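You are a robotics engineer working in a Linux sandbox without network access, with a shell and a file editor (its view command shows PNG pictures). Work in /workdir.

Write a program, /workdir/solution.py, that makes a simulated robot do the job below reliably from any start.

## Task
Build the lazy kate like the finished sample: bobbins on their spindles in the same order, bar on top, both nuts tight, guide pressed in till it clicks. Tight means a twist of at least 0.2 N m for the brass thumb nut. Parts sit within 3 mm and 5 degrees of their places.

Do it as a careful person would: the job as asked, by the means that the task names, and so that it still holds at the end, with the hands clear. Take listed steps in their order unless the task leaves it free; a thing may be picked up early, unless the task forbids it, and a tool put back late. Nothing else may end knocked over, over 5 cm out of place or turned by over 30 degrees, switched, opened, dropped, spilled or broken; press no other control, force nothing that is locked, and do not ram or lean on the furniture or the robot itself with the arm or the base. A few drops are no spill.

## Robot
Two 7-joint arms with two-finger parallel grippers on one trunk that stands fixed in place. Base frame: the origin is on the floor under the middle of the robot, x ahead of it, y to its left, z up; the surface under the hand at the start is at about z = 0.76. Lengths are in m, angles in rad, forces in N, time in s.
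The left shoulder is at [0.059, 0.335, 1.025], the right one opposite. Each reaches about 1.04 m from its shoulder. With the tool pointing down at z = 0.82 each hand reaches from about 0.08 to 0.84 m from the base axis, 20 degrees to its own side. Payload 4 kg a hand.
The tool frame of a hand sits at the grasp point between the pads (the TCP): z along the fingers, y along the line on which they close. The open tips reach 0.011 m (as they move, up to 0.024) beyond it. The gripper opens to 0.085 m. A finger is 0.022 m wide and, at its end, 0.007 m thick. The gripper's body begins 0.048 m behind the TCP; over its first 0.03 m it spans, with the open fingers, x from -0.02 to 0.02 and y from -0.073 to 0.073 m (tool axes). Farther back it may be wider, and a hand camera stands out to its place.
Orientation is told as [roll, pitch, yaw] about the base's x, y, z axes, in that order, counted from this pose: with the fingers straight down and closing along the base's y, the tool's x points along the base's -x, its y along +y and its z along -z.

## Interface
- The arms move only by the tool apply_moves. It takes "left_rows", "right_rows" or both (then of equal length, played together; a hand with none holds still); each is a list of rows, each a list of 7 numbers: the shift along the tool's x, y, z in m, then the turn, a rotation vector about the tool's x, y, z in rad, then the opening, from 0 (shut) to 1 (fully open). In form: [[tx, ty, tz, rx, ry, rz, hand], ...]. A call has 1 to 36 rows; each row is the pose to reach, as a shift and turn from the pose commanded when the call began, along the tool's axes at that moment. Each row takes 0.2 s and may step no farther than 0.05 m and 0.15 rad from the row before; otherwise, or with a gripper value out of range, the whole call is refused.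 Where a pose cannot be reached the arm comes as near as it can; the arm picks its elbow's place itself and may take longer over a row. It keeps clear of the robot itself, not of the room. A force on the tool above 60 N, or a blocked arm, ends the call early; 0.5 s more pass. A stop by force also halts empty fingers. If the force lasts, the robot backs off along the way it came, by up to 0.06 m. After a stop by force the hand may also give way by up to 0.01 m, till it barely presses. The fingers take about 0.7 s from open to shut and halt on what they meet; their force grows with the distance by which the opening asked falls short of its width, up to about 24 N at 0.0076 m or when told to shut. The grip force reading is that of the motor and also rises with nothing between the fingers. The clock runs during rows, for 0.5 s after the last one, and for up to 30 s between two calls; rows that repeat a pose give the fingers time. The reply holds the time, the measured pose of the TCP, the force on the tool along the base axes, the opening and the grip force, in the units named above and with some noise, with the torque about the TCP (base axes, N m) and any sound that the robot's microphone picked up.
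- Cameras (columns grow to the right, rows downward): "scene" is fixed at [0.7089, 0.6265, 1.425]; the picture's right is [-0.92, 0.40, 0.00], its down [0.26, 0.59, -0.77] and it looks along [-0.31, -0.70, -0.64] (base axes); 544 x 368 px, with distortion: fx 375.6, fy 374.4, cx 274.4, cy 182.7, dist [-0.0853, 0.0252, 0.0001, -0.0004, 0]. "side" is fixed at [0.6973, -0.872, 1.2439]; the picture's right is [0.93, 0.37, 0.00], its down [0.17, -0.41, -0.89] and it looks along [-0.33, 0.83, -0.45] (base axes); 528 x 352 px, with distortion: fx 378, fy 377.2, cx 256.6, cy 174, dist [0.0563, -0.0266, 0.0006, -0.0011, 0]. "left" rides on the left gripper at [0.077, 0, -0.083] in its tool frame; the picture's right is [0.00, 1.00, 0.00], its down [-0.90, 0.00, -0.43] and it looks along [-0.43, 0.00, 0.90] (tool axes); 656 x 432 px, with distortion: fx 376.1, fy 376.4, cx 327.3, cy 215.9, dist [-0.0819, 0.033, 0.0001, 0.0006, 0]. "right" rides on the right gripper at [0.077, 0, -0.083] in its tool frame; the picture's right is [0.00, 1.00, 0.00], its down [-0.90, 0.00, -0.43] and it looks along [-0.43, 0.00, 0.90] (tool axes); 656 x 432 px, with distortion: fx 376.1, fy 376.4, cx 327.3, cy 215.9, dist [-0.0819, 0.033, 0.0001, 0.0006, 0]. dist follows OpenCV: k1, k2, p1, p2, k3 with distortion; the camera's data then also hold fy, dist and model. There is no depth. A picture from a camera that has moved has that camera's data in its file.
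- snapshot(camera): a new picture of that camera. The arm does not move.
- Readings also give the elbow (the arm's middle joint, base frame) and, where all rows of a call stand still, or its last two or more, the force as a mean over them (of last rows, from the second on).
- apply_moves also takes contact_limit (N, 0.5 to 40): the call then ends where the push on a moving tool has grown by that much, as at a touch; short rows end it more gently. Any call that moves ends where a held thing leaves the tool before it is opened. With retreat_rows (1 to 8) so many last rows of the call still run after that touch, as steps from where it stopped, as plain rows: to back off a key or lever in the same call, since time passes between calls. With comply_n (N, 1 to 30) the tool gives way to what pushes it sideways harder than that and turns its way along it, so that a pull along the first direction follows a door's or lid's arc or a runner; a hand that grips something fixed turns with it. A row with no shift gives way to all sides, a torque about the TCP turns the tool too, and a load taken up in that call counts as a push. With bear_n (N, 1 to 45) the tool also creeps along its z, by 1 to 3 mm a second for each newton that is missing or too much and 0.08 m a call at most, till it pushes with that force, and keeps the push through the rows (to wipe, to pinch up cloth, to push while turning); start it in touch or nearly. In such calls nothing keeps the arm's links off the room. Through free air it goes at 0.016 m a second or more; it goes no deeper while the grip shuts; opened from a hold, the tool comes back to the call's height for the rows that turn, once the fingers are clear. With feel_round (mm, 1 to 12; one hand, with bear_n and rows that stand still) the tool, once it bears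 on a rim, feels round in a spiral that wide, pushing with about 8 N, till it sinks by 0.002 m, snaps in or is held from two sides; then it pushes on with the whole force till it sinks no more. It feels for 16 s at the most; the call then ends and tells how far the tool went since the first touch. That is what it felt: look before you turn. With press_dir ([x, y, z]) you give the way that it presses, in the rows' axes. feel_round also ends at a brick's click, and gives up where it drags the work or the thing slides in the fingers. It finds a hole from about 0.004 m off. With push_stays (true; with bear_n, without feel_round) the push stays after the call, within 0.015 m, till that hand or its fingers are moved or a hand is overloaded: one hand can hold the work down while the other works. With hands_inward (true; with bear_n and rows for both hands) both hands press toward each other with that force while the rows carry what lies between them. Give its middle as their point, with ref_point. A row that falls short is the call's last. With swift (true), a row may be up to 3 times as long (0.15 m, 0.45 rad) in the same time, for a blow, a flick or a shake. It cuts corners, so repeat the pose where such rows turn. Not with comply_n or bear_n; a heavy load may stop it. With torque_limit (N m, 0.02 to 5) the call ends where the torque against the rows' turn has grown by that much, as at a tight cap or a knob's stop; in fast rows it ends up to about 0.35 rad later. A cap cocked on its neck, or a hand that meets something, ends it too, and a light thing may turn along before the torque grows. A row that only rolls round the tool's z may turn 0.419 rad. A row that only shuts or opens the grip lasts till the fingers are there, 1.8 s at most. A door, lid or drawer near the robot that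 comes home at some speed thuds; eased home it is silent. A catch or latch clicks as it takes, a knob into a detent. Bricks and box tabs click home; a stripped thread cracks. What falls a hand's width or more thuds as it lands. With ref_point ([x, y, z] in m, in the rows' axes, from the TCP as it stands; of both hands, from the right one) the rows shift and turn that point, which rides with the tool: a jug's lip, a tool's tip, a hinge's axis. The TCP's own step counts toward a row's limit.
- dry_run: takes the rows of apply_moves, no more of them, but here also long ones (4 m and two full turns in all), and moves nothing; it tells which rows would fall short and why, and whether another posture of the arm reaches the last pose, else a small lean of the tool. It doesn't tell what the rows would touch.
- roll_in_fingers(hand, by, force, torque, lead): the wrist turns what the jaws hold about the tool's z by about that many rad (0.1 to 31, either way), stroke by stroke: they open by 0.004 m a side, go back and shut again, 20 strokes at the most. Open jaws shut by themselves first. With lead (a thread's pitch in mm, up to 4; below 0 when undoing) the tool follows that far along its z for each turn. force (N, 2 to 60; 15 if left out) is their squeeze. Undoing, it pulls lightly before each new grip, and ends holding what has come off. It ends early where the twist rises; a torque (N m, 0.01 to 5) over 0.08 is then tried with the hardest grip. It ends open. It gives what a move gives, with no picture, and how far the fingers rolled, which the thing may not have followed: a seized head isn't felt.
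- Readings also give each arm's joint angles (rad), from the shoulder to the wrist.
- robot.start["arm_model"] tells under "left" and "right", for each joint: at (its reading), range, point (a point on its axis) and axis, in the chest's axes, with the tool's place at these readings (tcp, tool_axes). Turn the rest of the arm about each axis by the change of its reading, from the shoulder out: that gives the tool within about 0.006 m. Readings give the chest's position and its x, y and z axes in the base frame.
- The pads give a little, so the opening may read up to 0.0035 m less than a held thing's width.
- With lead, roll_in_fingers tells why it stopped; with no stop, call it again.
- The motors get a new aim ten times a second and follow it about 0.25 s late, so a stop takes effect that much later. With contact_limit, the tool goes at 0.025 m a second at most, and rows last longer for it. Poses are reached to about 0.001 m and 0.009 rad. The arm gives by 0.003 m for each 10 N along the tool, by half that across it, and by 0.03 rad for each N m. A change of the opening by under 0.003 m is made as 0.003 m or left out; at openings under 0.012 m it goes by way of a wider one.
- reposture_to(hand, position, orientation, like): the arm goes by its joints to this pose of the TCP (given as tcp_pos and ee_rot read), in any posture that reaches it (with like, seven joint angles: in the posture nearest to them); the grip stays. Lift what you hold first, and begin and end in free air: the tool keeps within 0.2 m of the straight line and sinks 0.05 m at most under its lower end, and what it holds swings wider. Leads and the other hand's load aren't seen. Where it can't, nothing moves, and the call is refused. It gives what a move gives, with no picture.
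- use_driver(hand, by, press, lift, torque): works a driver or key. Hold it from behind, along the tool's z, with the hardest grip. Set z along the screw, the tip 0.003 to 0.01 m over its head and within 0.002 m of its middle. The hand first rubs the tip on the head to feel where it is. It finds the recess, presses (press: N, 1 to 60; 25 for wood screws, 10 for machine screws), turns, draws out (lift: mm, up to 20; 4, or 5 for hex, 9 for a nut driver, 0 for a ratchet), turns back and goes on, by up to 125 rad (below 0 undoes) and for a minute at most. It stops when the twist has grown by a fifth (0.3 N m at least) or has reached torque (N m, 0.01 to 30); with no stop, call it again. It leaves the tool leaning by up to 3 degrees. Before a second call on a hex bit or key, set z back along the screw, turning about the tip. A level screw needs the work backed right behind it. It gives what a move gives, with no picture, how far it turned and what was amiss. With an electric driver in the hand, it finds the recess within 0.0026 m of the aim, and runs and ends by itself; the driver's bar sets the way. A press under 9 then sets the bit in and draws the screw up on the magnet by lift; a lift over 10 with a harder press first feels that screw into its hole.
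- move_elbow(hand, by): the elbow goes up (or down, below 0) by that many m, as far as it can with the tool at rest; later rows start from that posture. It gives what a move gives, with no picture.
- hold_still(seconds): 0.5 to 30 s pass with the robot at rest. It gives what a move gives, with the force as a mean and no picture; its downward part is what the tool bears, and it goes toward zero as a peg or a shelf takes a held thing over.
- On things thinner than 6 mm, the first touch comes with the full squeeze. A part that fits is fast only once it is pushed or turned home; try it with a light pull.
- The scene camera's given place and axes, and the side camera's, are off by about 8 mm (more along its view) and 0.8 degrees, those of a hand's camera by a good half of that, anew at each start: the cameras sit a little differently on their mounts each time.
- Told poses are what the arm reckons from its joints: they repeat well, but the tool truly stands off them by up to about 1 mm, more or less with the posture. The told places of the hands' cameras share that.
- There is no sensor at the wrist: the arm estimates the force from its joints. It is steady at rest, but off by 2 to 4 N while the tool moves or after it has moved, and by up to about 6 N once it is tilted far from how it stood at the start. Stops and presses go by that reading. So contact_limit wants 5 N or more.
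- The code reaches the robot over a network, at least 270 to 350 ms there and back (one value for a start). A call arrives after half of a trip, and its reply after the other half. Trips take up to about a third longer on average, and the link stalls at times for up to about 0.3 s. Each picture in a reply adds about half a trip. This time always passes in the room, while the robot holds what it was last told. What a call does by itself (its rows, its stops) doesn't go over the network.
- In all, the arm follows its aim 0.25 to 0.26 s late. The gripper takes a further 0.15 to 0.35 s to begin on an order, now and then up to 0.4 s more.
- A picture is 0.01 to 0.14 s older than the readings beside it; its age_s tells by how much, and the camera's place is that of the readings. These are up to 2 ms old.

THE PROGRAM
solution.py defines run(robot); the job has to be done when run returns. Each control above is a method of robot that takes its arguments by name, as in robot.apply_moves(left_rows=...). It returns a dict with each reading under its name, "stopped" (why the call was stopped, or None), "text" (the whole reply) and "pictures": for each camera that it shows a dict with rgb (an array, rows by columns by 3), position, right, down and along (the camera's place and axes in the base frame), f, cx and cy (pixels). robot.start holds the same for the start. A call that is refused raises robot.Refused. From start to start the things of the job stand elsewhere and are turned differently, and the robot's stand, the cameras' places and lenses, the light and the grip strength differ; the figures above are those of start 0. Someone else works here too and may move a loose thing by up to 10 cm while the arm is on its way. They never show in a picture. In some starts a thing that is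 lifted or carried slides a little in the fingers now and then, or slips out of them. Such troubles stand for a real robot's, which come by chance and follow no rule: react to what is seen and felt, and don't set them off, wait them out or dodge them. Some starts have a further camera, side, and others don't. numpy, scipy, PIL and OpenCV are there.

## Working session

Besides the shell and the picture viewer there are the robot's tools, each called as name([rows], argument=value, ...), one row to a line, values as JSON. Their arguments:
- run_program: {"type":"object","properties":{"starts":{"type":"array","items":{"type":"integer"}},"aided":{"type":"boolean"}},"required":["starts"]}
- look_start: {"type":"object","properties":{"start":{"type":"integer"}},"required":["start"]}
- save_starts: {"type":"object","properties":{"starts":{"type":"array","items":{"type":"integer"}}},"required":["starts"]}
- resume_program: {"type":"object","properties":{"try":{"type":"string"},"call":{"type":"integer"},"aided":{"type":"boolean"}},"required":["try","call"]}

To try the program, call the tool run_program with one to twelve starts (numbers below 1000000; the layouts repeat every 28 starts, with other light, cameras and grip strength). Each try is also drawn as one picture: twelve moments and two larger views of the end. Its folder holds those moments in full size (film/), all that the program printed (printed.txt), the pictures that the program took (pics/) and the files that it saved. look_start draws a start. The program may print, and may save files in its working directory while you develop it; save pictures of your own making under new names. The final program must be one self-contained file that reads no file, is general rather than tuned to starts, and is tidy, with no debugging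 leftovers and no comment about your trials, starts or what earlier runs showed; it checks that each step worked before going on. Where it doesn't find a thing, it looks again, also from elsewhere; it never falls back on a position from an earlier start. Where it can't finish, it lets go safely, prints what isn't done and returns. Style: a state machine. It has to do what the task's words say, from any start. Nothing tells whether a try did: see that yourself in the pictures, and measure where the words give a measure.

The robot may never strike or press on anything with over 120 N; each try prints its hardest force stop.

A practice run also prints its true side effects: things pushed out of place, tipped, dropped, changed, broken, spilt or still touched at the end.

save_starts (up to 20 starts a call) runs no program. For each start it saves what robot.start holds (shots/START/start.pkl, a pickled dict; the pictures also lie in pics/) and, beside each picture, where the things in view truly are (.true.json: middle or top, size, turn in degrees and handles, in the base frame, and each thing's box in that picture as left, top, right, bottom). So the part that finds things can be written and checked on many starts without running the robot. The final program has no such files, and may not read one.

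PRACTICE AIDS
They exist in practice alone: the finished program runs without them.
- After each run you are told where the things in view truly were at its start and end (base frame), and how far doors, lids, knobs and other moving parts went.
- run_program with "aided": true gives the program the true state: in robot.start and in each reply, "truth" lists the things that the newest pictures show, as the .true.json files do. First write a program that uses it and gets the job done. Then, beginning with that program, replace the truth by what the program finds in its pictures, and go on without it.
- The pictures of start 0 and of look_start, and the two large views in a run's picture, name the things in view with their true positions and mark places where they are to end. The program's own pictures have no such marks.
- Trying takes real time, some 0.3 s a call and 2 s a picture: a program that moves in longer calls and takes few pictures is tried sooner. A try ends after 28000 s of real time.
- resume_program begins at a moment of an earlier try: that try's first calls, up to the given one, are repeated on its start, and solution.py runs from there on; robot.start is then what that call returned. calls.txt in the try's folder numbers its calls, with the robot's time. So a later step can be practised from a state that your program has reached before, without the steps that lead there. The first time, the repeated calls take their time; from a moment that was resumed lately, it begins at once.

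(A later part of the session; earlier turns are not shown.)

run_program(starts=[196,198,200,201,203,204,205,208,211,216,221,223], aided=true)

```text
start 196: the program ran to its end; ended at 2563 s after 1384 calls; force stops 0; side effects: none; picture: runs/027_start196/film.png
truly, at the start (base frame, m): wooden spindle middle [0.628, 0.303, 0.84], turned -73.0 degrees; red bobbin middle [0.496, 0.077, 0.809], turned 10.0 degrees; wooden spindle middle [0.642, 0.255, 0.84], turned -73.0 degrees; yellow bobbin middle [0.484, 0.208, 0.809], turned -56.0 degrees; wooden spindle middle [0.657, 0.207, 0.84], turned -73.0 degrees; blue bobbin middle [0.468, 0.305, 0.809], turned -171.0 degrees; top bar middle [0.484, -0.348, 0.767], turned -90.0 degrees; brass thumb nut middle [0.513, -0.178, 0.768], turned -10.0 degrees; brass thumb nut middle [0.462, -0.038, 0.768], turned -155.0 degrees; white thread guide middle [0.564, 0.222, 0.788], turned -47.0 degrees; spindle stand middle [0.65, 0.231, 0.776], turned -73.0 degrees; lazy kate base middle [0.613, -0.06, 0.842], turned -90.0 degrees; finished sample kate middle [0.633, -0.365, 0.854], turned -90.0 degrees
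truly, at the end (base frame, m): wooden spindle middle [0.635, -0.06, 0.843], turned -60.0 degrees; red bobbin middle [0.496, 0.077, 0.809], turned 9.0 degrees; wooden spindle middle [0.635, -0.128, 0.843], turned -73.0 degrees; yellow bobbin middle [0.634, -0.061, 0.838], turned -178.0 degrees; wooden spindle middle [0.55, 0.162, 0.765], turned -35.0 degrees; blue bobbin middle [0.497, 0.122, 0.79], turned 56.0 degrees; top bar middle [0.635, -0.061, 0.904], turned -90.0 degrees; brass thumb nut middle [0.635, -0.175, 0.925], turned -13.0 degrees; brass thumb nut middle [0.605, -0.222, 0.771], turned 18.0 degrees; white thread guide middle [0.577, -0.06, 0.801], turned -85.0 degrees; finished sample kate middle [0.633, -0.365, 0.854], turned -90.0 degrees; ball winder crank middle [0.76, -0.47, 0.823], turned to 0.0 degrees (shut 0.0, open 360.0); spindle stand middle [0.65, 0.231, 0.776], turned -73.0 degrees
truly, parts that move: ball winder crank turns from 0 (shut) to 360 (open) degrees: 0 at the start, 0 to 0 on the way, 0 at the end; ball winder chuck turns from 0 (shut) to 360 (open) degrees: 0 at the start, 0 to 0 on the way, 0 at the end; ball winder guide arm turns from 0 (shut) to 75 (open) degrees: 0 at the start, 0 to 0 on the way, 0 at the end
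right spindle: chaos drop
middle spindle: chaos drop
left spindle: the part cannot be reached
left spindle: the part cannot be reached
left spindle: the part cannot be reached
left spindle: the part cannot be reached
left spindle: the part cannot be reached
right bobbin: chaos drop
right bobbin: the part cannot be reached
right bobbin: the part cannot be reached
right bobbin: the part cannot be reached
right bobbin: the part cannot be reached
right bobbin: the part cannot be reached
middle bobbin: chaos drop
top bar: chaos drop
top bar: the bar slipped out of the fingers
right nut: chaos drop
left nut: the part cannot be reached
left nut: the part cannot be reached
left nut: the part cannot be reached
left nut: the part cannot be reached
left nut: the part cannot be reached
thread guide: chaos drop
The lazy kate is built
..........

start 198: the program ran to its end; ended at 2474 s after 1341 calls; force stops 0; side effects: kate blue on the floor; picture: runs/027_start198/film.png
truly, at the start (base frame, m): wooden spindle middle [0.698, 0.366, 0.84], turned -91.0 degrees; red bobbin middle [0.685, 0.492, 0.809], turned -81.0 degrees; wooden spindle middle [0.697, 0.316, 0.84], turned -91.0 degrees; yellow bobbin middle [0.607, 0.407, 0.809], turned -159.0 degrees; wooden spindle middle [0.695, 0.266, 0.84], turned -91.0 degrees; blue bobbin middle [0.615, 0.303, 0.809], turned 33.0 degrees; top bar middle [0.624, -0.298, 0.767], turned -74.0 degrees; brass thumb nut middle [0.624, 0.076, 0.768], turned -155.0 degrees; brass thumb nut middle [0.665, -0.078, 0.768], turned -176.0 degrees; white thread guide middle [0.617, 0.148, 0.788], turned -87.0 degrees
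truly, at the end (base frame, m): wooden spindle middle [0.785, 0.04, 0.843], turned 86.0 degrees; red bobbin middle [0.785, 0.107, 0.838], turned 132.0 degrees; wooden spindle middle [0.785, -0.028, 0.843], turned -152.0 degrees; yellow bobbin middle [0.785, 0.039, 0.838], turned 157.0 degrees; wooden spindle middle [0.785, 0.108, 0.843], turned 101.0 degrees; blue bobbin middle [0.384, 0.419, 0.026], turned 49.0 degrees; top bar middle [0.667, 0.04, 0.773], turned -81.0 degrees; brass thumb nut middle [0.624, 0.076, 0.768], turned -155.0 degrees; brass thumb nut middle [0.664, -0.078, 0.768], turned -175.0 degrees; white thread guide middle [0.693, -0.002, 0.77], turned -171.0 degrees; spindle stand middle [0.695, 0.292, 0.776], turned -91.0 degrees
truly, parts that move: ball winder crank turns from 0 (shut) to 360 (open) degrees: 0 at the start, 0 to 0 on the way, 0 at the end; ball winder chuck turns from 0 (shut) to 360 (open) degrees: 0 at the start, 0 to 0 on the way, 0 at the end; ball winder guide arm turns from 0 (shut) to 75 (open) degrees: 0 at the start, 0 to 0 on the way, 0 at the end
right spindle: chaos drop
middle spindle: chaos drop
left spindle: chaos drop
right bobbin: chaos drop
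right bobbin: the part was not found
right bobbin: the part was not found
right bobbin: the part was not found
right bobbin: the part was not found
right bobbin: the part was not found
middle bobbin: chaos drop
left bobbin: chaos drop
top bar: chaos drop
top bar: the part cannot be reached
top bar: the part cannot be reached
top bar: the part cannot be reached
top bar: the part cannot be reached
top bar: the part cannot be reached
thread guide: chaos drop
thread guide: the part cannot be reached
thread guide: the part cannot be reached
thread guide: the part cannot be reached
thread guide: the part cannot be reached
thread guide: the part cannot be reached
The lazy kate is built
..........

start 200: the program ran to its end; ended at 3490 s after 1884 calls; force stops 0; side effects: kate nut0 on the floor; picture: runs/027_start200/film.png
truly, at the start (base frame, m): wooden spindle middle [0.639, 0.293, 0.84], turned -95.0 degrees; red bobbin middle [0.466, 0.095, 0.809], turned -68.0 degrees; wooden spindle middle [0.635, 0.243, 0.84], turned -95.0 degrees; yellow bobbin middle [0.443, 0.304, 0.809], turned -64.0 degrees; wooden spindle middle [0.631, 0.193, 0.84], turned -95.0 degrees; blue bobbin middle [0.523, 0.224, 0.809], turned -86.0 degrees; top bar middle [0.486, -0.373, 0.767], turned 74.0 degrees; brass thumb nut middle [0.509, -0.114, 0.768], turned -127.0 degrees; brass thumb nut middle [0.516, -0.205, 0.768], turned -56.0 degrees; white thread guide middle [0.663, 0.213, 0.804], turned 89.0 degrees; lazy kate base middle [0.613, -0.06, 0.842], turned -90.0 degrees; spindle stand middle [0.633, 0.218, 0.776], turned -95.0 degrees; finished sample kate middle [0.633, -0.365, 0.854], turned -90.0 degrees
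truly, at the end (base frame, m): wooden spindle middle [0.622, -0.028, 0.794], turned -175.0 degrees; red bobbin middle [0.466, 0.095, 0.809], turned -68.0 degrees; wooden spindle middle [0.635, -0.128, 0.843], turned -82.0 degrees; yellow bobbin middle [0.637, -0.06, 0.847], turned -33.0 degrees; wooden spindle middle [0.637, -0.06, 0.843], turned 147.0 degrees; blue bobbin middle [0.635, -0.129, 0.838], turned -117.0 degrees; top bar middle [0.639, -0.059, 0.918], turned 92.0 degrees; brass thumb nut middle [2.341, -1.759, 0.014], turned -53.0 degrees; brass thumb nut middle [0.635, 0.055, 0.925], turned -62.0 degrees; white thread guide middle [0.546, 0.3, 0.769], turned 86.0 degrees; finished sample kate middle [0.633, -0.365, 0.854], turned -90.0 degrees; ball winder crank middle [0.76, -0.47, 0.823], turned to 0.0 degrees (shut 0.0, open 360.0); spindle stand middle [0.633, 0.218, 0.776], turned -95.0 degrees
truly, parts that move: ball winder crank turns from 0 (shut) to 360 (open) degrees: 0 at the start, 0 to 0 on the way, 0 at the end; ball winder chuck turns from 0 (shut) to 360 (open) degrees: 0 at the start, 0 to 0 on the way, 0 at the end; ball winder guide arm turns from 0 (shut) to 75 (open) degrees: 0 at the start, 0 to 0 on the way, 0 at the end
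right spindle: chaos drop
middle spindle: chaos drop
left spindle: the fingers did not close on the spindle
left spindle: the fingers did not close on the spindle
left spindle: the fingers did not close on the spindle
left spindle: the fingers did not close on the spindle
left spindle: the fingers did not close on the spindle
right bobbin: chaos drop
middle bobbin: chaos drop
middle bobbin: the part does not sit in its place
middle bobbin: the part does not sit in its place
middle bobbin: the part does not sit in its place
middle bobbin: the part does not sit in its place
middle bobbin: the part does not sit in its place
top bar: chaos drop
top bar: the part does not sit in its place
right nut: chaos drop
right nut: the part cannot be reached
right nut: the part cannot be reached
right nut: the part cannot be reached
right nut: the part cannot be reached
right nut: the part cannot be reached
left nut: chaos drop
thread guide: there is no clear way for the left hand
thread guide: there is no clear way for the left hand
thread guide: there is no clear way for the left hand
thread guide: there is no clear way for the left hand
The lazy kate is built
..........

start 201: the program ran to its end; ended at 2137 s after 1181 calls; force stops 0; side effects: none; picture: runs/027_start201/film.png
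truly, at the start (base frame, m): wooden spindle middle [0.645, 0.367, 0.84], turned -69.0 degrees; red bobbin middle [0.539, 0.188, 0.809], turned 43.0 degrees; wooden spindle middle [0.662, 0.321, 0.84], turned -69.0 degrees; yellow bobbin middle [0.53, 0.361, 0.809], turned 62.0 degrees; wooden spindle middle [0.68, 0.274, 0.84], turned -69.0 degrees; blue bobbin middle [0.629, 0.449, 0.809], turned -146.0 degrees; top bar middle [0.566, -0.224, 0.767], turned -90.0 degrees; brass thumb nut middle [0.558, 0.015, 0.768], turned -63.0 degrees; brass thumb nut middle [0.502, -0.005, 0.768], turned -72.0 degrees; white thread guide middle [0.494, 0.452, 0.788], turned 172.0 degrees; lazy kate base middle [0.664, 0.04, 0.842], turned -90.0 degrees; finished sample kate middle [0.683, -0.265, 0.854], turned -90.0 degrees; spindle stand middle [0.671, 0.297, 0.776], turned -69.0 degrees
truly, at the end (base frame, m): wooden spindle middle [0.685, 0.108, 0.843], turned -78.0 degrees; red bobbin middle [0.685, 0.108, 0.838], turned 87.0 degrees; wooden spindle middle [0.685, -0.028, 0.843], turned -84.0 degrees; yellow bobbin middle [0.684, 0.039, 0.838], turned -105.0 degrees; wooden spindle middle [0.685, 0.04, 0.843], turned -66.0 degrees; blue bobbin middle [0.685, -0.029, 0.838], turned 71.0 degrees; top bar middle [0.63, 0.034, 0.796], turned -90.0 degrees; brass thumb nut middle [0.558, 0.015, 0.768], turned -63.0 degrees; brass thumb nut middle [0.502, -0.005, 0.768], turned -72.0 degrees; white thread guide middle [0.494, 0.452, 0.788], turned 172.0 degrees; spindle stand middle [0.641, 0.268, 0.776], turned -52.0 degrees; finished sample kate middle [0.683, -0.265, 0.854], turned -90.0 degrees
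truly, parts that move: ball winder crank turns from 0 (shut) to 360 (open) degrees: 0 at the start, 0 to 0 on the way, 0 at the end; ball winder chuck turns from 0 (shut) to 360 (open) degrees: 0 at the start, 0 to 0 on the way, 0 at the end; ball winder guide arm turns from 0 (shut) to 75 (open) degrees: 0 at the start, 0 to 0 on the way, 0 at the end
right spindle: chaos drop
middle spindle: chaos drop
left spindle: chaos drop
left spindle: the fingers did not close on the spindle
right bobbin: chaos drop
middle bobbin: chaos drop
left bobbin: chaos drop
top bar: chaos drop
top bar: the part cannot be reached
top bar: the part cannot be reached
top bar: the part cannot be reached
top bar: the part cannot be reached
top bar: the part cannot be reached
thread guide: the part cannot be reached
thread guide: the part cannot be reached
thread guide: the part cannot be reached
thread guide: the part cannot be reached
thread guide: the part cannot be reached
The lazy kate is built
..........

start 203: the program ran to its end; ended at 2110 s after 1203 calls; force stops 0; side effects: none; picture: runs/027_start203/film.png
truly, at the start (base frame, m): wooden spindle middle [0.749, 0.276, 0.84], turned -95.0 degrees; red bobbin middle [0.57, 0.072, 0.809], turned 88.0 degrees; wooden spindle middle [0.745, 0.226, 0.84], turned -95.0 degrees; yellow bobbin middle [0.627, 0.371, 0.809], turned -19.0 degrees; wooden spindle middle [0.74, 0.176, 0.84], turned -95.0 degrees; blue bobbin middle [0.584, 0.208, 0.809], turned -158.0 degrees; top bar middle [0.557, -0.29, 0.767], turned -93.0 degrees; brass thumb nut middle [0.619, -0.026, 0.768], turned -22.0 degrees; brass thumb nut middle [0.621, -0.347, 0.768], turned 20.0 degrees; white thread guide middle [0.66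, 0.131, 0.788], turned 24.0 degrees; lazy kate base middle [0.713, -0.06, 0.842], turned -90.0 degrees; spindle stand middle [0.743, 0.201, 0.776], turned -95.0 degrees
truly, at the end (base frame, m): wooden spindle middle [0.735, -0.06, 0.843], turned 138.0 degrees; red bobbin middle [0.568, 0.073, 0.809], turned 92.0 degrees; wooden spindle middle [0.735, -0.128, 0.843], turned -81.0 degrees; yellow bobbin middle [0.736, -0.06, 0.838], turned 149.0 degrees; wooden spindle middle [0.896, -0.021, 0.765], turned -149.0 degrees; blue bobbin middle [0.736, -0.128, 0.838], turned 58.0 degrees; top bar middle [0.688, -0.066, 0.796], turned -100.0 degrees; brass thumb nut middle [0.619, -0.026, 0.768], turned -22.0 degrees; brass thumb nut middle [0.621, -0.347, 0.768], turned 20.0 degrees; white thread guide middle [0.66, 0.131, 0.788], turned 24.0 degrees; finished sample kate middle [0.733, -0.365, 0.854], turned -90.0 degrees
truly, parts that move: ball winder crank turns from 0 (shut) to 360 (open) degrees: 0 at the start, 0 to 0 on the way, 0 at the end; ball winder chuck turns from 0 (shut) to 360 (open) degrees: 0 at the start, 0 to 0 on the way, 0 at the end; ball winder guide arm turns from 0 (shut) to 75 (open) degrees: 0 at the start, 0 to 0 on the way, 0 at the end
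right spindle: chaos drop
middle spindle: chaos drop
left spindle: the part cannot be reached
left spindle: the part cannot be reached
left spindle: the part cannot be reached
left spindle: the part cannot be reached
left spindle: the part cannot be reached
right bobbin: chaos drop
middle bobbin: chaos drop
top bar: chaos drop
top bar: the part cannot be reached
top bar: the part cannot be reached
top bar: the part cannot be reached
top bar: the part cannot be reached
top bar: the part cannot be reached
thread guide: the part cannot be reached
thread guide: the part cannot be reached
thread guide: the part cannot be reached
thread guide: the part cannot be reached
thread guide: the part cannot be reached
The lazy kate is built
..........

start 204: the program ran to its end; ended at 2436 s after 1320 calls; force stops 0; side effects: none; picture: runs/027_start204/film.png
truly, at the start (base frame, m): wooden spindle middle [0.755, 0.228, 0.84], turned -108.0 degrees; red bobbin middle [0.573, 0.076, 0.809], turned 116.0 degrees; wooden spindle middle [0.74, 0.181, 0.84], turned -108.0 degrees; yellow bobbin middle [0.683, 0.314, 0.809], turned -164.0 degrees; wooden spindle middle [0.725, 0.133, 0.84], turned -108.0 degrees; blue bobbin middle [0.589, 0.236, 0.809], turned -72.0 degrees; top bar middle [0.559, -0.397, 0.767], turned 82.0 degrees; brass thumb nut middle [0.624, -0.382, 0.768], turned -148.0 degrees; brass thumb nut middle [0.623, -0.472, 0.768], turned -88.0 degrees; white thread guide middle [0.687, 0.117, 0.804], turned 131.0 degrees; lazy kate base middle [0.713, -0.11, 0.842], turned -90.0 degrees; finished sample kate middle [0.733, -0.415, 0.854], turned -90.0 degrees
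truly, at the end (base frame, m): wooden spindle middle [0.735, -0.11, 0.843], turned -106.0 degrees; red bobbin middle [0.734, -0.042, 0.838], turned 58.0 degrees; wooden spindle middle [0.735, -0.042, 0.843], turned 34.0 degrees; yellow bobbin middle [0.619, 0.14, 0.786], turned -117.0 degrees; wooden spindle middle [0.735, -0.178, 0.843], turned 173.0 degrees; blue bobbin middle [0.735, -0.178, 0.838], turned 158.0 degrees; top bar middle [0.734, -0.111, 0.904], turned 90.0 degrees; brass thumb nut middle [0.735, 0.005, 0.925], turned -164.0 degrees; brass thumb nut middle [0.735, -0.225, 0.925], turned -80.0 degrees; white thread guide middle [0.654, 0.158, 0.77], turned -115.0 degrees; finished sample kate middle [0.733, -0.415, 0.854], turned -90.0 degrees
truly, parts that move: ball winder crank turns from 0 (shut) to 360 (open) degrees: 0 at the start, 0 to 0 on the way, 0 at the end; ball winder chuck turns from 0 (shut) to 360 (open) degrees: 0 at the start, 0 to 0 on the way, 0 at the end; ball winder guide arm turns from 0 (shut) to 75 (open) degrees: 0 at the start, 0 to 0 on the way, 0 at the end
right spindle: chaos drop
middle spindle: chaos drop
left spindle: chaos drop
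left spindle: the part is not where it was
right bobbin: chaos drop
middle bobbin: chaos drop
middle bobbin: the part cannot be reached
middle bobbin: the part cannot be reached
middle bobbin: the part cannot be reached
middle bobbin: the part cannot be reached
middle bobbin: the part cannot be reached
left bobbin: chaos drop
top bar: chaos drop
right nut: chaos drop
left nut: chaos drop
thread guide: the part cannot be reached
thread guide: the part cannot be reached
thread guide: the part cannot be reached
thread guide: the part cannot be reached
thread guide: the part cannot be reached
The lazy kate is built
..........

start 205: the program ran to its end; ended at 2564 s after 1495 calls; force stops 0; side effects: kate guide broken; picture: runs/027_start205/film.png
truly, at the start (base frame, m): wooden spindle middle [0.688, 0.459, 0.84], turned -116.0 degrees; red bobbin middle [0.527, 0.226, 0.809], turned 99.0 degrees; wooden spindle middle [0.666, 0.414, 0.84], turned -116.0 degrees; yellow bobbin middle [0.626, 0.569, 0.809], turned 42.0 degrees; wooden spindle middle [0.645, 0.368, 0.84], turned -116.0 degrees; blue bobbin middle [0.531, 0.322, 0.809], turned -7.0 degrees; top bar middle [0.511, -0.237, 0.767], turned 95.0 degrees; brass thumb nut middle [0.542, 0.05, 0.768], turned -118.0 degrees; brass thumb nut middle [0.578, -0.22, 0.768], turned 120.0 degrees; white thread guide middle [0.701, 0.491, 0.788], turned -159.0 degrees; finished sample kate middle [0.684, -0.215, 0.854], turned -90.0 degrees; lazy kate base middle [0.664, 0.09, 0.842], turned -90.0 degrees; ball winder crank middle [0.81, -0.32, 0.823], turned to 0.0 degrees (shut 0.0, open 360.0); spindle stand middle [0.656, 0.391, 0.776], turned -116.0 degrees
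truly, at the end (base frame, m): wooden spindle middle [0.685, 0.158, 0.843], turned 3.0 degrees; red bobbin middle [0.685, 0.158, 0.838], turned 163.0 degrees; wooden spindle middle [0.685, 0.09, 0.843], turned -169.0 degrees; yellow bobbin middle [0.573, 0.045, 0.786], turned 9.0 degrees; wooden spindle middle [0.685, 0.022, 0.843], turned -150.0 degrees; blue bobbin middle [0.685, 0.022, 0.838], turned -60.0 degrees; top bar middle [0.684, 0.09, 0.904], turned 90.0 degrees; brass thumb nut middle [0.537, 0.048, 0.768], turned -115.0 degrees; brass thumb nut middle [0.685, -0.025, 0.925], turned 124.0 degrees; white thread guide middle [8.06, -0.094, -60.001], turned -62.0 degrees; spindle stand middle [0.656, 0.382, 0.776], turned -116.0 degrees
truly, parts that move: ball winder crank turns from 0 (shut) to 360 (open) degrees: 0 at the start, 0 to 0 on the way, 0 at the end; ball winder chuck turns from 0 (shut) to 360 (open) degrees: 0 at the start, 0 to 0 on the way, 0 at the end; ball winder guide arm turns from 0 (shut) to 75 (open) degrees: 0 at the start, 0 to 0 on the way, 0 at the end
right spindle: chaos drop
middle spindle: the part is not where it was
middle spindle: chaos drop
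left spindle: chaos drop
right bobbin: chaos drop
middle bobbin: chaos drop
middle bobbin: the part cannot be reached
middle bobbin: the part cannot be reached
middle bobbin: the part cannot be reached
middle bobbin: the part cannot be reached
middle bobbin: the part cannot be reached
left bobbin: chaos drop
top bar: chaos drop
right nut: chaos drop
left nut: the part cannot be reached
left nut: the part cannot be reached
left nut: the part cannot be reached
left nut: the part cannot be reached
left nut: the part cannot be reached
thread guide: chaos drop
thread guide: the part was not found
thread guide: the part was not found
thread guide: the part was not found
thread guide: the part was not found
thread guide: the part was not found
The lazy kate is built
..........

start 208: the program ran to its end; ended at 2330 s after 1307 calls; force stops 0; side effects: kate blue on the floor; picture: runs/027_start208/film.png
truly, at the start (base frame, m): wooden spindle middle [0.69, 0.336, 0.84], turned -88.0 degrees; red bobbin middle [0.583, 0.157, 0.809], turned -7.0 degrees; wooden spindle middle [0.691, 0.286, 0.84], turned -88.0 degrees; yellow bobbin middle [0.605, 0.399, 0.809], turned -66.0 degrees; wooden spindle middle [0.693, 0.236, 0.84], turned -88.0 degrees; blue bobbin middle [0.718, 0.439, 0.809], turned -26.0 degrees; top bar middle [0.586, -0.338, 0.767], turned 84.0 degrees; brass thumb nut middle [0.556, 0.042, 0.768], turned -121.0 degrees; brass thumb nut middle [0.6, -0.13, 0.768], turned 23.0 degrees; white thread guide middle [0.526, 0.301, 0.788], turned 7.0 degrees; spindle stand middle [0.692, 0.261, 0.776], turned -88.0 degrees; lazy kate base middle [0.713, -0.01, 0.842], turned -90.0 degrees; finished sample kate middle [0.733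, -0.315, 0.854], turned -90.0 degrees
truly, at the end (base frame, m): wooden spindle middle [0.735, -0.01, 0.843], turned 5.0 degrees; red bobbin middle [0.736, 0.058, 0.838], turned 8.0 degrees; wooden spindle middle [0.735, -0.078, 0.843], turned -79.0 degrees; yellow bobbin middle [0.735, -0.011, 0.838], turned -163.0 degrees; wooden spindle middle [0.735, 0.058, 0.843], turned 53.0 degrees; blue bobbin middle [0.354, 0.013, 0.026], turned -118.0 degrees; top bar middle [0.735, -0.011, 0.904], turned 90.0 degrees; brass thumb nut middle [0.735, -0.125, 0.925], turned -118.0 degrees; brass thumb nut middle [0.735, 0.105, 0.925], turned 38.0 degrees; white thread guide middle [0.677, -0.01, 0.801], turned -9.0 degrees; finished sample kate middle [0.733, -0.315, 0.854], turned -90.0 degrees
truly, parts that move: ball winder crank turns from 0 (shut) to 360 (open) degrees: 0 at the start, 0 to 0 on the way, 0 at the end; ball winder chuck turns from 0 (shut) to 360 (open) degrees: 0 at the start, 0 to 0 on the way, 0 at the end
right spindle: chaos drop
middle spindle: chaos drop
left spindle: chaos drop
right bobbin: chaos drop
right bobbin: the part does not sit in its place
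right bobbin: the part was not found
right bobbin: the part was not found
right bobbin: the part was not found
right bobbin: the part was not found
middle bobbin: chaos drop
left bobbin: chaos drop
top bar: chaos drop
top bar: the part does not sit in its place
right nut: chaos drop
left nut: chaos drop
thread guide: chaos drop
The lazy kate is built
..........

start 211: the program ran to its end; ended at 1986 s after 1120 calls; force stops 0; side effects: none; picture: runs/027_start211/film.png
truly, at the start (base frame, m): wooden spindle middle [0.74, 0.33, 0.84], turned -87.0 degrees; red bobbin middle [0.564, 0.46, 0.809], turned -112.0 degrees; wooden spindle middle [0.742, 0.28, 0.84], turned -87.0 degrees; yellow bobbin middle [0.587, 0.146, 0.809], turned 67.0 degrees; wooden spindle middle [0.745, 0.23, 0.84], turned -87.0 degrees; blue bobbin middle [0.659, 0.258, 0.809], turned -8.0 degrees; top bar middle [0.566, -0.306, 0.767], turned -83.0 degrees; brass thumb nut middle [0.571, 0.073, 0.768], turned 128.0 degrees; brass thumb nut middle [0.61, -0.084, 0.768], turned 103.0 degrees; white thread guide middle [0.633, 0.421, 0.788], turned -157.0 degrees; spindle stand middle [0.744, 0.255, 0.776], turned -87.0 degrees; lazy kate base middle [0.713, -0.01, 0.842], turned -90.0 degrees; finished sample kate middle [0.733, -0.315, 0.854], turned -90.0 degrees
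truly, at the end (base frame, m): wooden spindle middle [0.735, 0.058, 0.843], turned 169.0 degrees; red bobbin middle [0.735, 0.058, 0.838], turned 178.0 degrees; wooden spindle middle [0.735, -0.078, 0.843], turned -78.0 degrees; yellow bobbin middle [0.734, -0.011, 0.838], turned 13.0 degrees; wooden spindle middle [0.735, -0.01, 0.843], turned -84.0 degrees; blue bobbin middle [0.735, -0.078, 0.838], turned -179.0 degrees; top bar middle [0.689, -0.044, 0.796], turned -84.0 degrees; brass thumb nut middle [0.571, 0.074, 0.768], turned 129.0 degrees; brass thumb nut middle [0.61, -0.084, 0.768], turned 103.0 degrees; white thread guide middle [0.633, 0.421, 0.788], turned -157.0 degrees; finished sample kate middle [0.733, -0.315, 0.854], turned -90.0 degrees
truly, parts that move: ball winder crank turns from 0 (shut) to 360 (open) degrees: 0 at the start, 0 to 0 on the way, 0 at the end; ball winder chuck turns from 0 (shut) to 360 (open) degrees: 0 at the start, 0 to 0 on the way, 0 at the end; ball winder guide arm turns from 0 (shut) to 75 (open) degrees: 0 at the start, 0 to 0 on the way, 0 at the end
right spindle: chaos drop
middle spindle: chaos drop
left spindle: chaos drop
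right bobbin: chaos drop
middle bobbin: chaos drop
left bobbin: chaos drop
top bar: chaos drop
top bar: the part cannot be reached
top bar: the part cannot be reached
top bar: the part cannot be reached
top bar: the part cannot be reached
top bar: the part cannot be reached
thread guide: the part cannot be reached
thread guide: the part cannot be reached
thread guide: the part cannot be reached
thread guide: the part cannot be reached
thread guide: the part cannot be reached
The lazy kate is built
..........

start 216: the program ran to its end; ended at 2756 s after 1505 calls; force stops 0; side effects: none; picture: runs/027_start216/film.png
truly, at the start (base frame, m): wooden spindle middle [0.666, 0.31, 0.84], turned -82.0 degrees; red bobbin middle [0.542, 0.125, 0.809], turned 42.0 degrees; wooden spindle middle [0.673, 0.261, 0.84], turned -82.0 degrees; yellow bobbin middle [0.563, 0.34, 0.809], turned 2.0 degrees; wooden spindle middle [0.679, 0.211, 0.84], turned -82.0 degrees; blue bobbin middle [0.531, 0.238, 0.809], turned 36.0 degrees; top bar middle [0.503, -0.21, 0.767], turned -88.0 degrees; brass thumb nut middle [0.497, 0.026, 0.768], turned 155.0 degrees; brass thumb nut middle [0.552, -0.099, 0.768], turned -82.0 degrees; white thread guide middle [0.503, 0.408, 0.788], turned 148.0 degrees; spindle stand middle [0.676, 0.236, 0.776], turned -82.0 degrees; lazy kate base middle [0.663, -0.01, 0.842], turned -90.0 degrees
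truly, at the end (base frame, m): wooden spindle middle [0.689, -0.01, 0.843], turned 36.0 degrees; red bobbin middle [0.542, 0.125, 0.809], turned 41.0 degrees; wooden spindle middle [0.686, -0.078, 0.843], turned -82.0 degrees; yellow bobbin middle [0.688, -0.011, 0.839], turned -32.0 degrees; wooden spindle middle [0.603, 0.16, 0.765], turned -34.0 degrees; blue bobbin middle [0.525, 0.078, 0.786], turned 92.0 degrees; top bar middle [0.693, -0.01, 0.904], turned -94.0 degrees; brass thumb nut middle [0.685, -0.125, 0.925], turned 150.0 degrees; brass thumb nut middle [0.663, 0.086, 0.797], turned -13.0 degrees; white thread guide middle [0.627, -0.01, 0.801], turned 117.0 degrees; finished sample kate middle [0.683, -0.315, 0.854], turned -90.0 degrees
truly, parts that move: ball winder crank turns from 0 (shut) to 360 (open) degrees: 0 at the start, 0 to 0 on the way, 0 at the end; ball winder chuck turns from 0 (shut) to 360 (open) degrees: 0 at the start, 0 to 0 on the way, 0 at the end; ball winder guide arm turns from 0 (shut) to 75 (open) degrees: 0 at the start, 0 to 0 on the way, 0 at the end
right spindle: chaos drop
middle spindle: chaos drop
middle spindle: the fingers did not close on the spindle
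left spindle: the part cannot be reached
left spindle: the part cannot be reached
left spindle: the part cannot be reached
left spindle: the part cannot be reached
left spindle: the part cannot be reached
right bobbin: chaos drop
right bobbin: the part cannot be reached
right bobbin: the part cannot be reached
right bobbin: the part cannot be reached
right bobbin: the part cannot be reached
right bobbin: the part cannot be reached
middle bobbin: chaos drop
top bar: chaos drop
right nut: chaos drop
left nut: chaos drop
left nut: the part is not where it was
left nut: the part is not where it was
left nut: the base is not where it was
left nut: the base is not where it was
left nut: the base is not where it was
thread guide: chaos drop
The lazy kate is built
..........

start 221: the program ran to its end; ended at 2597 s after 1337 calls; force stops 0; side effects: kate red on the floor; picture: runs/027_start221/film.png
truly, at the start (base frame, m): wooden spindle middle [0.714, 0.334, 0.84], turned -103.0 degrees; red bobbin middle [0.491, 0.276, 0.809], turned -15.0 degrees; wooden spindle middle [0.703, 0.286, 0.84], turned -103.0 degrees; yellow bobbin middle [0.538, 0.371, 0.809], turned -19.0 degrees; wooden spindle middle [0.692, 0.237, 0.84], turned -103.0 degrees; blue bobbin middle [0.574, 0.17, 0.809], turned 88.0 degrees; top bar middle [0.508, -0.275, 0.767], turned -89.0 degrees; brass thumb nut middle [0.532, -0.072, 0.768], turned -125.0 degrees; brass thumb nut middle [0.571, -0.168, 0.768], turned 76.0 degrees; white thread guide middle [0.618, 0.342, 0.788], turned 11.0 degrees; spindle stand middle [0.697, 0.261, 0.776], turned -103.0 degrees; finished sample kate middle [0.683, -0.315, 0.854], turned -90.0 degrees; lazy kate base middle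 [0.663, -0.01, 0.842], turned -90.0 degrees; ball winder crank middle [0.81, -0.42, 0.823], turned to 0.0 degrees (shut 0.0, open 360.0)
truly, at the end (base frame, m): wooden spindle middle [0.681, 0.058, 0.843], turned -11.0 degrees; red bobbin middle [0.705, 0.045, 0.026], turned -70.0 degrees; wooden spindle middle [0.682, -0.077, 0.843], turned 172.0 degrees; yellow bobbin middle [0.681, -0.017, 0.843], turned -61.0 degrees; wooden spindle middle [0.738, -0.048, 0.794], turned -94.0 degrees; blue bobbin middle [0.682, -0.077, 0.838], turned -168.0 degrees; top bar middle [0.583, -0.093, 0.773], turned -81.0 degrees; brass thumb nut middle [0.532, -0.072, 0.768], turned -125.0 degrees; brass thumb nut middle [0.57, -0.169, 0.768], turned 76.0 degrees; white thread guide middle [0.623, -0.01, 0.801], turned 124.0 degrees; finished sample kate middle [0.683, -0.315, 0.854], turned -90.0 degrees
truly, parts that move: ball winder crank turns from 0 (shut) to 360 (open) degrees: 0 at the start, 0 to 0 on the way, 0 at the end; ball winder chuck turns from 0 (shut) to 360 (open) degrees: 0 at the start, 0 to 0 on the way, 0 at the end
right spindle: chaos drop
middle spindle: chaos drop
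left spindle: the part does not sit in its place
left spindle: the spindle slipped out of the fingers
right bobbin: chaos drop
middle bobbin: chaos drop
left bobbin: chaos drop
left bobbin: the part does not sit in its place
left bobbin: the part was not found
left bobbin: the part was not found
left bobbin: the part was not found
left bobbin: the part was not found
top bar: chaos drop
top bar: the fingers did not close on the bar
top bar: the part cannot be reached
top bar: the part cannot be reached
top bar: the part cannot be reached
top bar: the part cannot be reached
thread guide: chaos drop
The lazy kate is built
..........

start 223: the program ran to its end; ended at 2107 s after 1161 calls; force stops 0; side effects: none; picture: runs/027_start223/film.png
truly, at the start (base frame, m): wooden spindle middle [0.705, 0.273, 0.84], turned -84.0 degrees; red bobbin middle [0.585, 0.179, 0.809], turned -105.0 degrees; wooden spindle middle [0.711, 0.224, 0.84], turned -84.0 degrees; yellow bobbin middle [0.604, 0.333, 0.809], turned 34.0 degrees; wooden spindle middle [0.716, 0.174, 0.84], turned -84.0 degrees; blue bobbin middle [0.566, 0.088, 0.809], turned -154.0 degrees; top bar middle [0.572, -0.304, 0.767], turned -94.0 degrees; brass thumb nut middle [0.627, -0.449, 0.768], turned 13.0 degrees; brass thumb nut middle [0.595, -0.115, 0.768], turned 172.0 degrees; white thread guide middle [0.647, 0.135, 0.769], turned 97.0 degrees; spindle stand middle [0.713, 0.199, 0.776], turned -84.0 degrees; lazy kate base middle [0.713, -0.06, 0.842], turned -90.0 degrees
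truly, at the end (base frame, m): wooden spindle middle [0.612, 0.145, 0.765], turned 169.0 degrees; red bobbin middle [0.585, 0.179, 0.809], turned -105.0 degrees; wooden spindle middle [0.735, -0.128, 0.843], turned -90.0 degrees; yellow bobbin middle [0.736, -0.06, 0.838], turned 24.0 degrees; wooden spindle middle [0.735, -0.06, 0.843], turned 161.0 degrees; blue bobbin middle [0.736, -0.128, 0.838], turned -170.0 degrees; top bar middle [0.644, -0.066, 0.773], turned -90.0 degrees; brass thumb nut middle [0.627, -0.449, 0.768], turned 13.0 degrees; brass thumb nut middle [0.595, -0.115, 0.768], turned 172.0 degrees; white thread guide middle [0.677, -0.06, 0.801], turned 149.0 degrees; finished sample kate middle [0.733, -0.365, 0.854], turned -90.0 degrees
truly, parts that move: ball winder crank turns from 0 (shut) to 360 (open) degrees: 0 at the start, 0 to 0 on the way, 0 at the end; ball winder chuck turns from 0 (shut) to 360 (open) degrees: 0 at the start, 0 to 0 on the way, 0 at the end
right spindle: chaos drop
middle spindle: chaos drop
left spindle: the part cannot be reached
left spindle: the part cannot be reached
left spindle: the part cannot be reached
left spindle: the part cannot be reached
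left spindle: the part cannot be reached
right bobbin: chaos drop
middle bobbin: the part is not where it was
middle bobbin: chaos drop
top bar: chaos drop
top bar: the part cannot be reached
top bar: the part cannot be reached
top bar: the part cannot be reached
top bar: the part cannot be reached
top bar: the part cannot be reached
thread guide: chaos drop
thread guide: the part cannot be reached
The lazy kate is built
..........
```

```bash
cd /workdir; for d in runs/027_start*; do echo "== ${d: -3}"; python - $d <<'E'
import sys,re
out=[];last=None
for l in open(sys.argv[1]+'/chaos.txt'):
    l=re.sub(r'\s+',' ',l.strip()); l=l.replace('wooden ','').replace('brass thumb ','').replace('white thread ','').replace('[ ','[')
    key=re.sub(r'^\[\d+\] |(MISS|found) \d+| share.*','',l)
    if 'DROP' in l: out.append('\n'+re.sub(r'DROP |at ','',l)); seen=set()
    elif 'GIVEN' in l: out.append(' GIVEUP('+l.split('UP ')[1].replace('the part ','')[:32]+')')
    else:
        if not out: seen=set()
        k=re.sub(r'(\d\.\d\d)\d',r'\1',key)
        if k not in seen and len(seen)<2: out.append(' >'+re.sub(r'^\[\d+\] ','',l).replace('share ','s').replace('tilt ','t'))
        seen.add(k)
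print(''.join(out).strip())
E
done
```

```text
== 196
[76] right spindle [-0.03 0.295] h 0.052 >found 2 spindle [-0.092 0.281] z0.005 t90
[178] middle spindle [-0.002 0.222] h 0.044 >found 3 spindle [-0.095 0.229] z0.005 t90 >found 3 spindle [-0.092 0.281] z0.005 t90 GIVEUP(left spindle cannot be reached)
[489] right bobbin [-0.054 0.182] h 0.077 >MISS 9 blue bobbin [-0.137 0.184] z0.030 t96 s0.26 >MISS 9 spindle [-0.084 0.223] z0.005 t90 s0.84 GIVEUP(right bobbin cannot be reached)
[757] middle bobbin [-0.034 0.076] h 0.148 >MISS 15 blue bobbin [-0.137 0.184] z0.030 t96 s0.22 >MISS 15 spindle [-0.084 0.223] z0.005 t90 s0.83
[856] top bar [-0.094 -0.083] h 0.076 >MISS 16 blue bobbin [-0.138 0.183] z0.030 t96 s0.23 >MISS 16 spindle [-0.085 0.222] z0.005 t90 s0.81
[1004] right nut [-0. -0.115] h 0.175 >FALSE nut [-0.03 -0.158 -0.021] >MISS 18 nut [-0.03 -0.161] z0.011 t39 s0.90 GIVEUP(left nut cannot be reached)
[1302] thread guide [-0.068 0.237] h 0.022 >MISS 24 nut [-0.03 -0.162] z0.011 t39 s0.91 >MISS 24 blue bobbin [-0.138 0.182] z0.030 t96 s0.22
== 198
[80] right spindle [-0.026 0.019] h 0.044 >FALSE spindle [0.028 0.05 0.005] >MISS 2 spindle [0.01 -0.019] z0.034 t90 s0.92
[171] middle spindle [-0.038 0.118] h 0.045 >FALSE spindle [-0.073 0.056 0.002] >FALSE spindle [-0.073 -0.036 0.005]
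[274] left spindle [0. 0.068] h 0.075
[331] right bobbin [-0.124 0.155] h 0.044 >MISS 5 blue bobbin [-0.402 0.379] z-0.734 t90 s0.07 >FALSE bobbin [-0.03 -0.039 0.026] GIVEUP(right bobbin was not found)
[610] middle bobbin [-0.157 0.311] h 0.014 >MISS 11 blue bobbin [-0.402 0.379] z-0.734 t90 s0.26
[704] left bobbin [0.001 0.232] h 0.013 >MISS 12 blue bobbin [-0.402 0.379] z-0.734 t90 s0.08
[794] top bar [-0.001 -0. ] h 0.179 >found 13 top bar [-0.118 -0. ] z0.013 t90 >MISS 13 blue bobbin [-0.402 0.379] z-0.734 t90 s0.26 GIVEUP(top bar cannot be reached)
[1073] thread guide [-0.058 0. ] h 0.041 >FALSE guide [0.013 -0.13 0.044] >MISS 19 guide [-0.093 -0.042] z0.010 t90 s0.57 GIVEUP(thread guide cannot be reached)
== 200
[79] right spindle [-0.044 0.079] h 0.058 >FALSE spindle [0.028 0.053 0.004] >MISS 2 spindle [-0.019 0.033] z0.034 t90 s0.11
[187] middle spindle [-0.036 0.188] h 0.044 >FALSE spindle [0.028 0.053 0.003] >found 3 spindle [-0.108 0.194] z0.005 t90 GIVEUP(left spindle the fingers did not)
[556] right bobbin [-0.065 0.012] h 0.075 >MISS 9 blue bobbin [-0.066 0.032] z0.078 t0 s0.98 >MISS 9 spindle [-0.023 0.03 ] z0.034 t90 s0.13
[647] middle bobbin [-0.051 0.067] h 0.071 >MISS 10 yellow bobbin [-0.047 0.077] z0.082 t13 s0.99 >MISS 10 spindle [-0.012 0.031] z0.034 t90 s0.59 GIVEUP(middle bobbin does not sit in it)
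[1142] top bar [-0.133 -0.195] h 0.029 >FALSE bar [-0.138 -0.22 -0.021] >MISS 16 nut [-0.12 -0.145] z0.008 t0 s0.22
[1332] right nut [-0.109 -0.064] h 0.038 >MISS 18 top bar [0.002 0.001] z0.158 t9 s0.90 >MISS 18 yellow bobbin [0.001 0. ] z0.087 t3 s0.27 GIVEUP(right nut cannot be reached)
[1601] left nut [-0. 0.115] h 0.176 >MISS 24 nut [1.706 -1.699] z-0.746 t90 s0.00 >MISS 24 top bar [0.004 0.001] z0.158 t7 s0.88 GIVEUP(thread guide there is no clear w)
== 201
[77] right spindle [-0.086 0.229] h 0.044 >found 2 spindle [-0.149 0.188] z0.005 t90
[168] middle spindle [-0.015 0.212] h 0.045 >found 3 spindle [-0.149 0.188] z0.005 t90
[258] left spindle [-0. 0.068] h 0.075 >FALSE spindle [0.029 -0.055 0. ] >MISS 4 spindle [0.075 0.074] z0.023 t75 s0.95
[421] right bobbin [-0.058 0.105] h 0.045
[514] middle bobbin [-0.085 0.176] h 0.049
[604] left bobbin [-0.055 0.077] h 0.102
[691] top bar [-0. -0.] h 0.180 >MISS 10 top bar [-0.055 -0.006] z0.036 t0 s0.86 GIVEUP(top bar cannot be reached) >MISS 14 nut [-0.183 -0.045] z0.008 t0 s0.94 GIVEUP(thread guide cannot be reached)
== 203
[77] right spindle [-0.012 -0.042] h 0.044 >FALSE spindle [0.028 -0.015 0.004] >MISS 2 spindle [0.013 -0.084] z0.034 t90 s0.94
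[209] middle spindle [-0. -0.] h 0.060 >FALSE spindle [0.028 0.039 0.004] >found 3 spindle [0.16 0.038] z0.005 t90 GIVEUP(left spindle cannot be reached)
[517] right bobbin [-0.102 0.152] h 0.067 >MISS 9 blue bobbin [-0.173 0.213] z0.026 t90 s0.78 >MISS 9 spindle [0.161 0.038] z0.005 t90 s0.87
[610] middle bobbin [-0. -0.] h 0.174 >MISS 10 spindle [0.16 0.038] z0.005 t90 s0.93 >MISS 10 yellow bobbin [-0.021 0.041] z0.055 t90 s0.88
[714] top bar [-0.012 -0.003] h 0.177 >found 11 top bar [-0.048 -0.006] z0.036 t180 >MISS 11 spindle [0.16 0.039] z0.005 t90 s0.93 GIVEUP(top bar cannot be reached) GIVEUP(thread guide cannot be reached)
== 204
[77] right spindle [-0. -0.068] h 0.074
[134] middle spindle [-0.01 0.245] h 0.044 >FALSE guide [0.013 -0.13 0.029] >MISS 3 guide [-0.087 0.249] z0.009 t90 s0.66
[227] left spindle [-0.046 0.11 ] h 0.043 >found 4 spindle [-0.023 0.128] z0.034 t90 >FALSE spindle [0.027 -0.05 0.005]
[371] right bobbin [-0.045 0.063] h 0.068
[469] middle bobbin [-0.079 0.159] h 0.044 >found 7 yellow bobbin [-0.13 0.222] z0.026 t90 GIVEUP(middle bobbin cannot be reached)
[751] left bobbin [-0.031 0.074] h 0.169 >FALSE guide [0.027 -0.086 0.041] >MISS 13 guide [-0.08 0.269] z0.010 t90 s0.49
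[848] top bar [-0.124 -0.066] h 0.013 >FALSE guide [0.015 -0.128 0.044] >MISS 14 guide [-0.08 0.269] z0.010 t90 s0.49
[937] right nut [-0.091 -0.182] h 0.014 >MISS 15 guide [-0.08 0.269] z0.010 t90 s0.51 >MISS 15 yellow bobbin [-0.115 0.251] z0.026 t90 s0.72
[1023] left nut [-0.097 0.014] h 0.041 >MISS 16 guide [-0.08 0.269] z0.010 t90 s0.43 >MISS 16 yellow bobbin [-0.115 0.251] z0.026 t90 s0.73 GIVEUP(thread guide cannot be reached)
== 205
[79] right spindle [-0.045 0.255] h 0.044
[227] middle spindle [0. -0.] h 0.074
[285] left spindle [-0.045 0.153] h 0.044 >FALSE spindle [0.027 0.008 0.006] >MISS 5 spindle [-0.061 0.108] z0.034 t90 s0.88
[378] right bobbin [-0.044 0.042] h 0.100
[471] middle bobbin [0. 0.] h 0.172 >MISS 7 yellow bobbin [-0.111 -0.045] z0.026 t90 s0.85 GIVEUP(middle bobbin cannot be reached)
[749] left bobbin [-0.121 0.122] h 0.040 >MISS 13 yellow bobbin [-0.111 -0.045] z0.026 t90 s0.84
[839] top bar [-0.144 -0.261] h 0.027 >MISS 14 yellow bobbin [-0.111 -0.045] z0.026 t90 s0.82
[929] right nut [-0.092 -0.194] h 0.014 >MISS 15 yellow bobbin [-0.112 -0.044] z0.026 t90 s0.84 GIVEUP(left nut cannot be reached) >MISS 20 nut [-0.147 -0.041] z0.008 t0 s0.78
[1226] thread guide [-0.069 0.094] h 0.044 >MISS 21 guide [7.376 -0.184] z-60.761 t95 s0.00 >MISS 21 nut [-0.147 -0.042] z0.008 t0 s0.76 GIVEUP(thread guide was not found)
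== 208
[79] right spindle [-0.103 0.241] h 0.044 >found 2 spindle [-0.126 0.189] z0.005 t90
[177] middle spindle [-0.055 0.19 ] h 0.045 >FALSE spindle [0.028 -0.055 0.004] >MISS 3 spindle [-0.046 0.132] z0.036 t91 s1.00
[272] left spindle [-0.074 0.086] h 0.045 >found 4 spindle [-0.129 0.137] z0.005 t90
[365] right bobbin [-0.057 -0.017] h 0.081 >FALSE bobbin [-0.029 0.082 0.029] >MISS 6 blue bobbin [-0.381 0.024] z-0.734 t90 s0.18 GIVEUP(right bobbin was not found)
[694] middle bobbin [-0.095 0.232] h 0.045 >MISS 11 blue bobbin [-0.381 0.024] z-0.734 t90 s0.21
[787] left bobbin [-0.104 0.13 ] h 0.042 >MISS 12 blue bobbin [-0.381 0.024] z-0.734 t90 s0.11
[875] top bar [-0.061 -0.069] h 0.140 >MISS 13 blue bobbin [-0.382 0.024] z-0.734 t90 s0.21 >MISS 14 top bar [-0. 0.001] z0.156 t6 s0.88
[1051] right nut [-0.096 -0.118] h 0.042 >MISS 15 blue bobbin [-0.381 0.024] z-0.734 t90 s0.07
[1137] left nut [-0.089 0.066] h 0.042 >MISS 16 blue bobbin [-0.381 0.024] z-0.734 t90 s0.33
[1230] thread guide [-0.063 0.014] h 0.088 >MISS 17 blue bobbin [-0.381 0.024] z-0.734 t90 s0.06
== 211
[79] right spindle [-0.04 0.135] h 0.058 >FALSE spindle [0.029 -0.055 0.002] >MISS 2 spindle [-0.035 0.087] z0.034 t90 s0.88
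[176] middle spindle [-0.017 0.173] h 0.050 >FALSE spindle [0.029 -0.055 0.002] >found 3 spindle [-0.086 0.157] z0.005 t90
[267] left spindle [-0.051 0.076] h 0.045 >FALSE spindle [0.029 -0.056 0.001] >MISS 4 spindle [-0.065 0.106] z0.034 t90 s0.84
[361] right bobbin [0. -0.068] h 0.169 >MISS 5 blue bobbin [-0.035 -0.025] z0.055 t90 s0.75
[450] middle bobbin [-0.092 0.089] h 0.041 >found 6 yellow bobbin [-0.13 0.024] z0.025 t90
[536] left bobbin [-0.157 0.422] h 0.013
[631] top bar [-0.034 -0.033] h 0.175 GIVEUP(top bar cannot be reached) >MISS 13 nut [-0.125 -0.074] z0.008 t0 s0.95 >MISS 13 nut [-0.164 0.084] z0.008 t0 s0.95 GIVEUP(thread guide cannot be reached)
== 216
[77] right spindle [-0.031 0.041] h 0.044 >FALSE spindle [-0.073 0.056 0.003] >MISS 2 spindle [0.003 -0.005] z0.034 t90 s0.91
[167] middle spindle [-0.059 0.129] h 0.045 >FALSE spindle [-0.072 0.036 0.007] >found 3 spindle [-0.052 0.11 ] z0.034 t90 GIVEUP(left spindle cannot be reached)
[540] right bobbin [-0.051 0.09 ] h 0.096 >MISS 10 blue bobbin [-0.16 0.086] z0.026 t90 s0.78 >MISS 10 spindle [-0.092 0.172] z0.005 t90 s0.93 GIVEUP(right bobbin cannot be reached)
[821] middle bobbin [-0.086 0.228] h 0.022 >MISS 16 blue bobbin [-0.16 0.087] z0.026 t90 s0.74 >MISS 16 spindle [-0.083 0.168] z0.005 t90 s0.57
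[926] top bar [-0.155 -0.166] h 0.028 >MISS 17 blue bobbin [-0.16 0.088] z0.026 t90 s0.75 >MISS 17 spindle [-0.082 0.17 ] z0.005 t90 s0.90
[1020] right nut [-0.001 -0.115] h 0.180 >MISS 18 nut [-0.164 -0.03 ] z0.014 t90 s0.42 >MISS 18 blue bobbin [-0.16 0.088] z0.026 t90 s0.70
[1105] left nut [-0.009 0.108] h 0.177 >MISS 19 blue bobbin [-0.16 0.087] z0.026 t90 s0.72 >MISS 19 spindle [-0.082 0.169] z0.005 t90 s0.92 GIVEUP(left nut the base is not where i)
[1404] thread guide [-0.058 0. ] h 0.046 >found 23 guide [-0.057 0.044] z0.039 t90 >MISS 23 nut [-0.022 0.096] z0.037 t0 s0.93
== 221
[80] right spindle [-0.019 -0.012] h 0.044 >FALSE spindle [0.026 -0.061 0.006] >MISS 2 spindle [0.002 -0.066] z0.034 t90 s0.88
[191] middle spindle [0. -0.] h 0.044 >FALSE spindle [-0.073 -0.053 0.004] >MISS 3 spindle [0.018 -0.053] z0.034 t90 s0.93
[474] right bobbin [-0.068 -0.009] h 0.056 >found 6 blue bobbin [-0.153 0.001] z0.026 t90 >MISS 6 spindle [0.056 -0.022] z0.027 t109 s0.82
[562] middle bobbin [-0.105 0.229] h 0.014 >MISS 7 spindle [0.056 -0.022] z0.027 t109 s0.93
[655] left bobbin [-0.011 0.072] h 0.169 >MISS 8 spindle [0.057 -0.037] z0.034 t90 s0.96 >MISS 8 red bobbin [-0.104 0.06 ] z0.042 t112 s0.28 GIVEUP(left bobbin was not found)
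[969] top bar [-0.066 -0.065] h 0.121 >MISS 14 top bar [-0.099 -0.083] z0.015 t128 s0.88 >MISS 14 spindle [0.057 -0.039] z0.034 t90 s0.95 GIVEUP(top bar cannot be reached)
[1259] thread guide [-0.073 0.303] h 0.013 >found 20 guide [-0.094 0.294] z0.010 t90 >MISS 20 nut [-0.111 -0.16 ] z0.008 t0 s0.92
== 223
[76] right spindle [-0.06 0.179] h 0.044 >found 2 spindle [-0.123 0.205] z0.005 t90
[180] middle spindle [-0.046 0.17 ] h 0.044 >found 3 spindle [-0.092 0.123] z0.005 t90 >found 3 spindle [-0.123 0.205] z0.005 t90 GIVEUP(left spindle cannot be reached)
[494] right bobbin [-0.132 0.082] h 0.022 >MISS 9 red bobbin [-0.15 0.239] z0.049 t0 s0.93 >MISS 9 spindle [-0.123 0.205] z0.005 t90 s0.90
[635] middle bobbin [-0.11 0.313] h 0.021 >MISS 11 yellow bobbin [-0.131 0.327] z0.049 t0 s0.94 >MISS 11 spindle [-0.122 0.205] z0.005 t90 s0.92
[724] top bar [0. -0.] h 0.181 >found 12 top bar [-0.091 -0.006] z0.013 t90 >MISS 12 red bobbin [-0.15 0.239] z0.049 t0 s0.97 GIVEUP(top bar cannot be reached)
[1020] thread guide [-0.06 0.036] h 0.042 >found 18 guide [-0.062 0.075] z0.039 t90 >MISS 18 nut [-0.139 -0.055] z0.008 t0 s0.93
```

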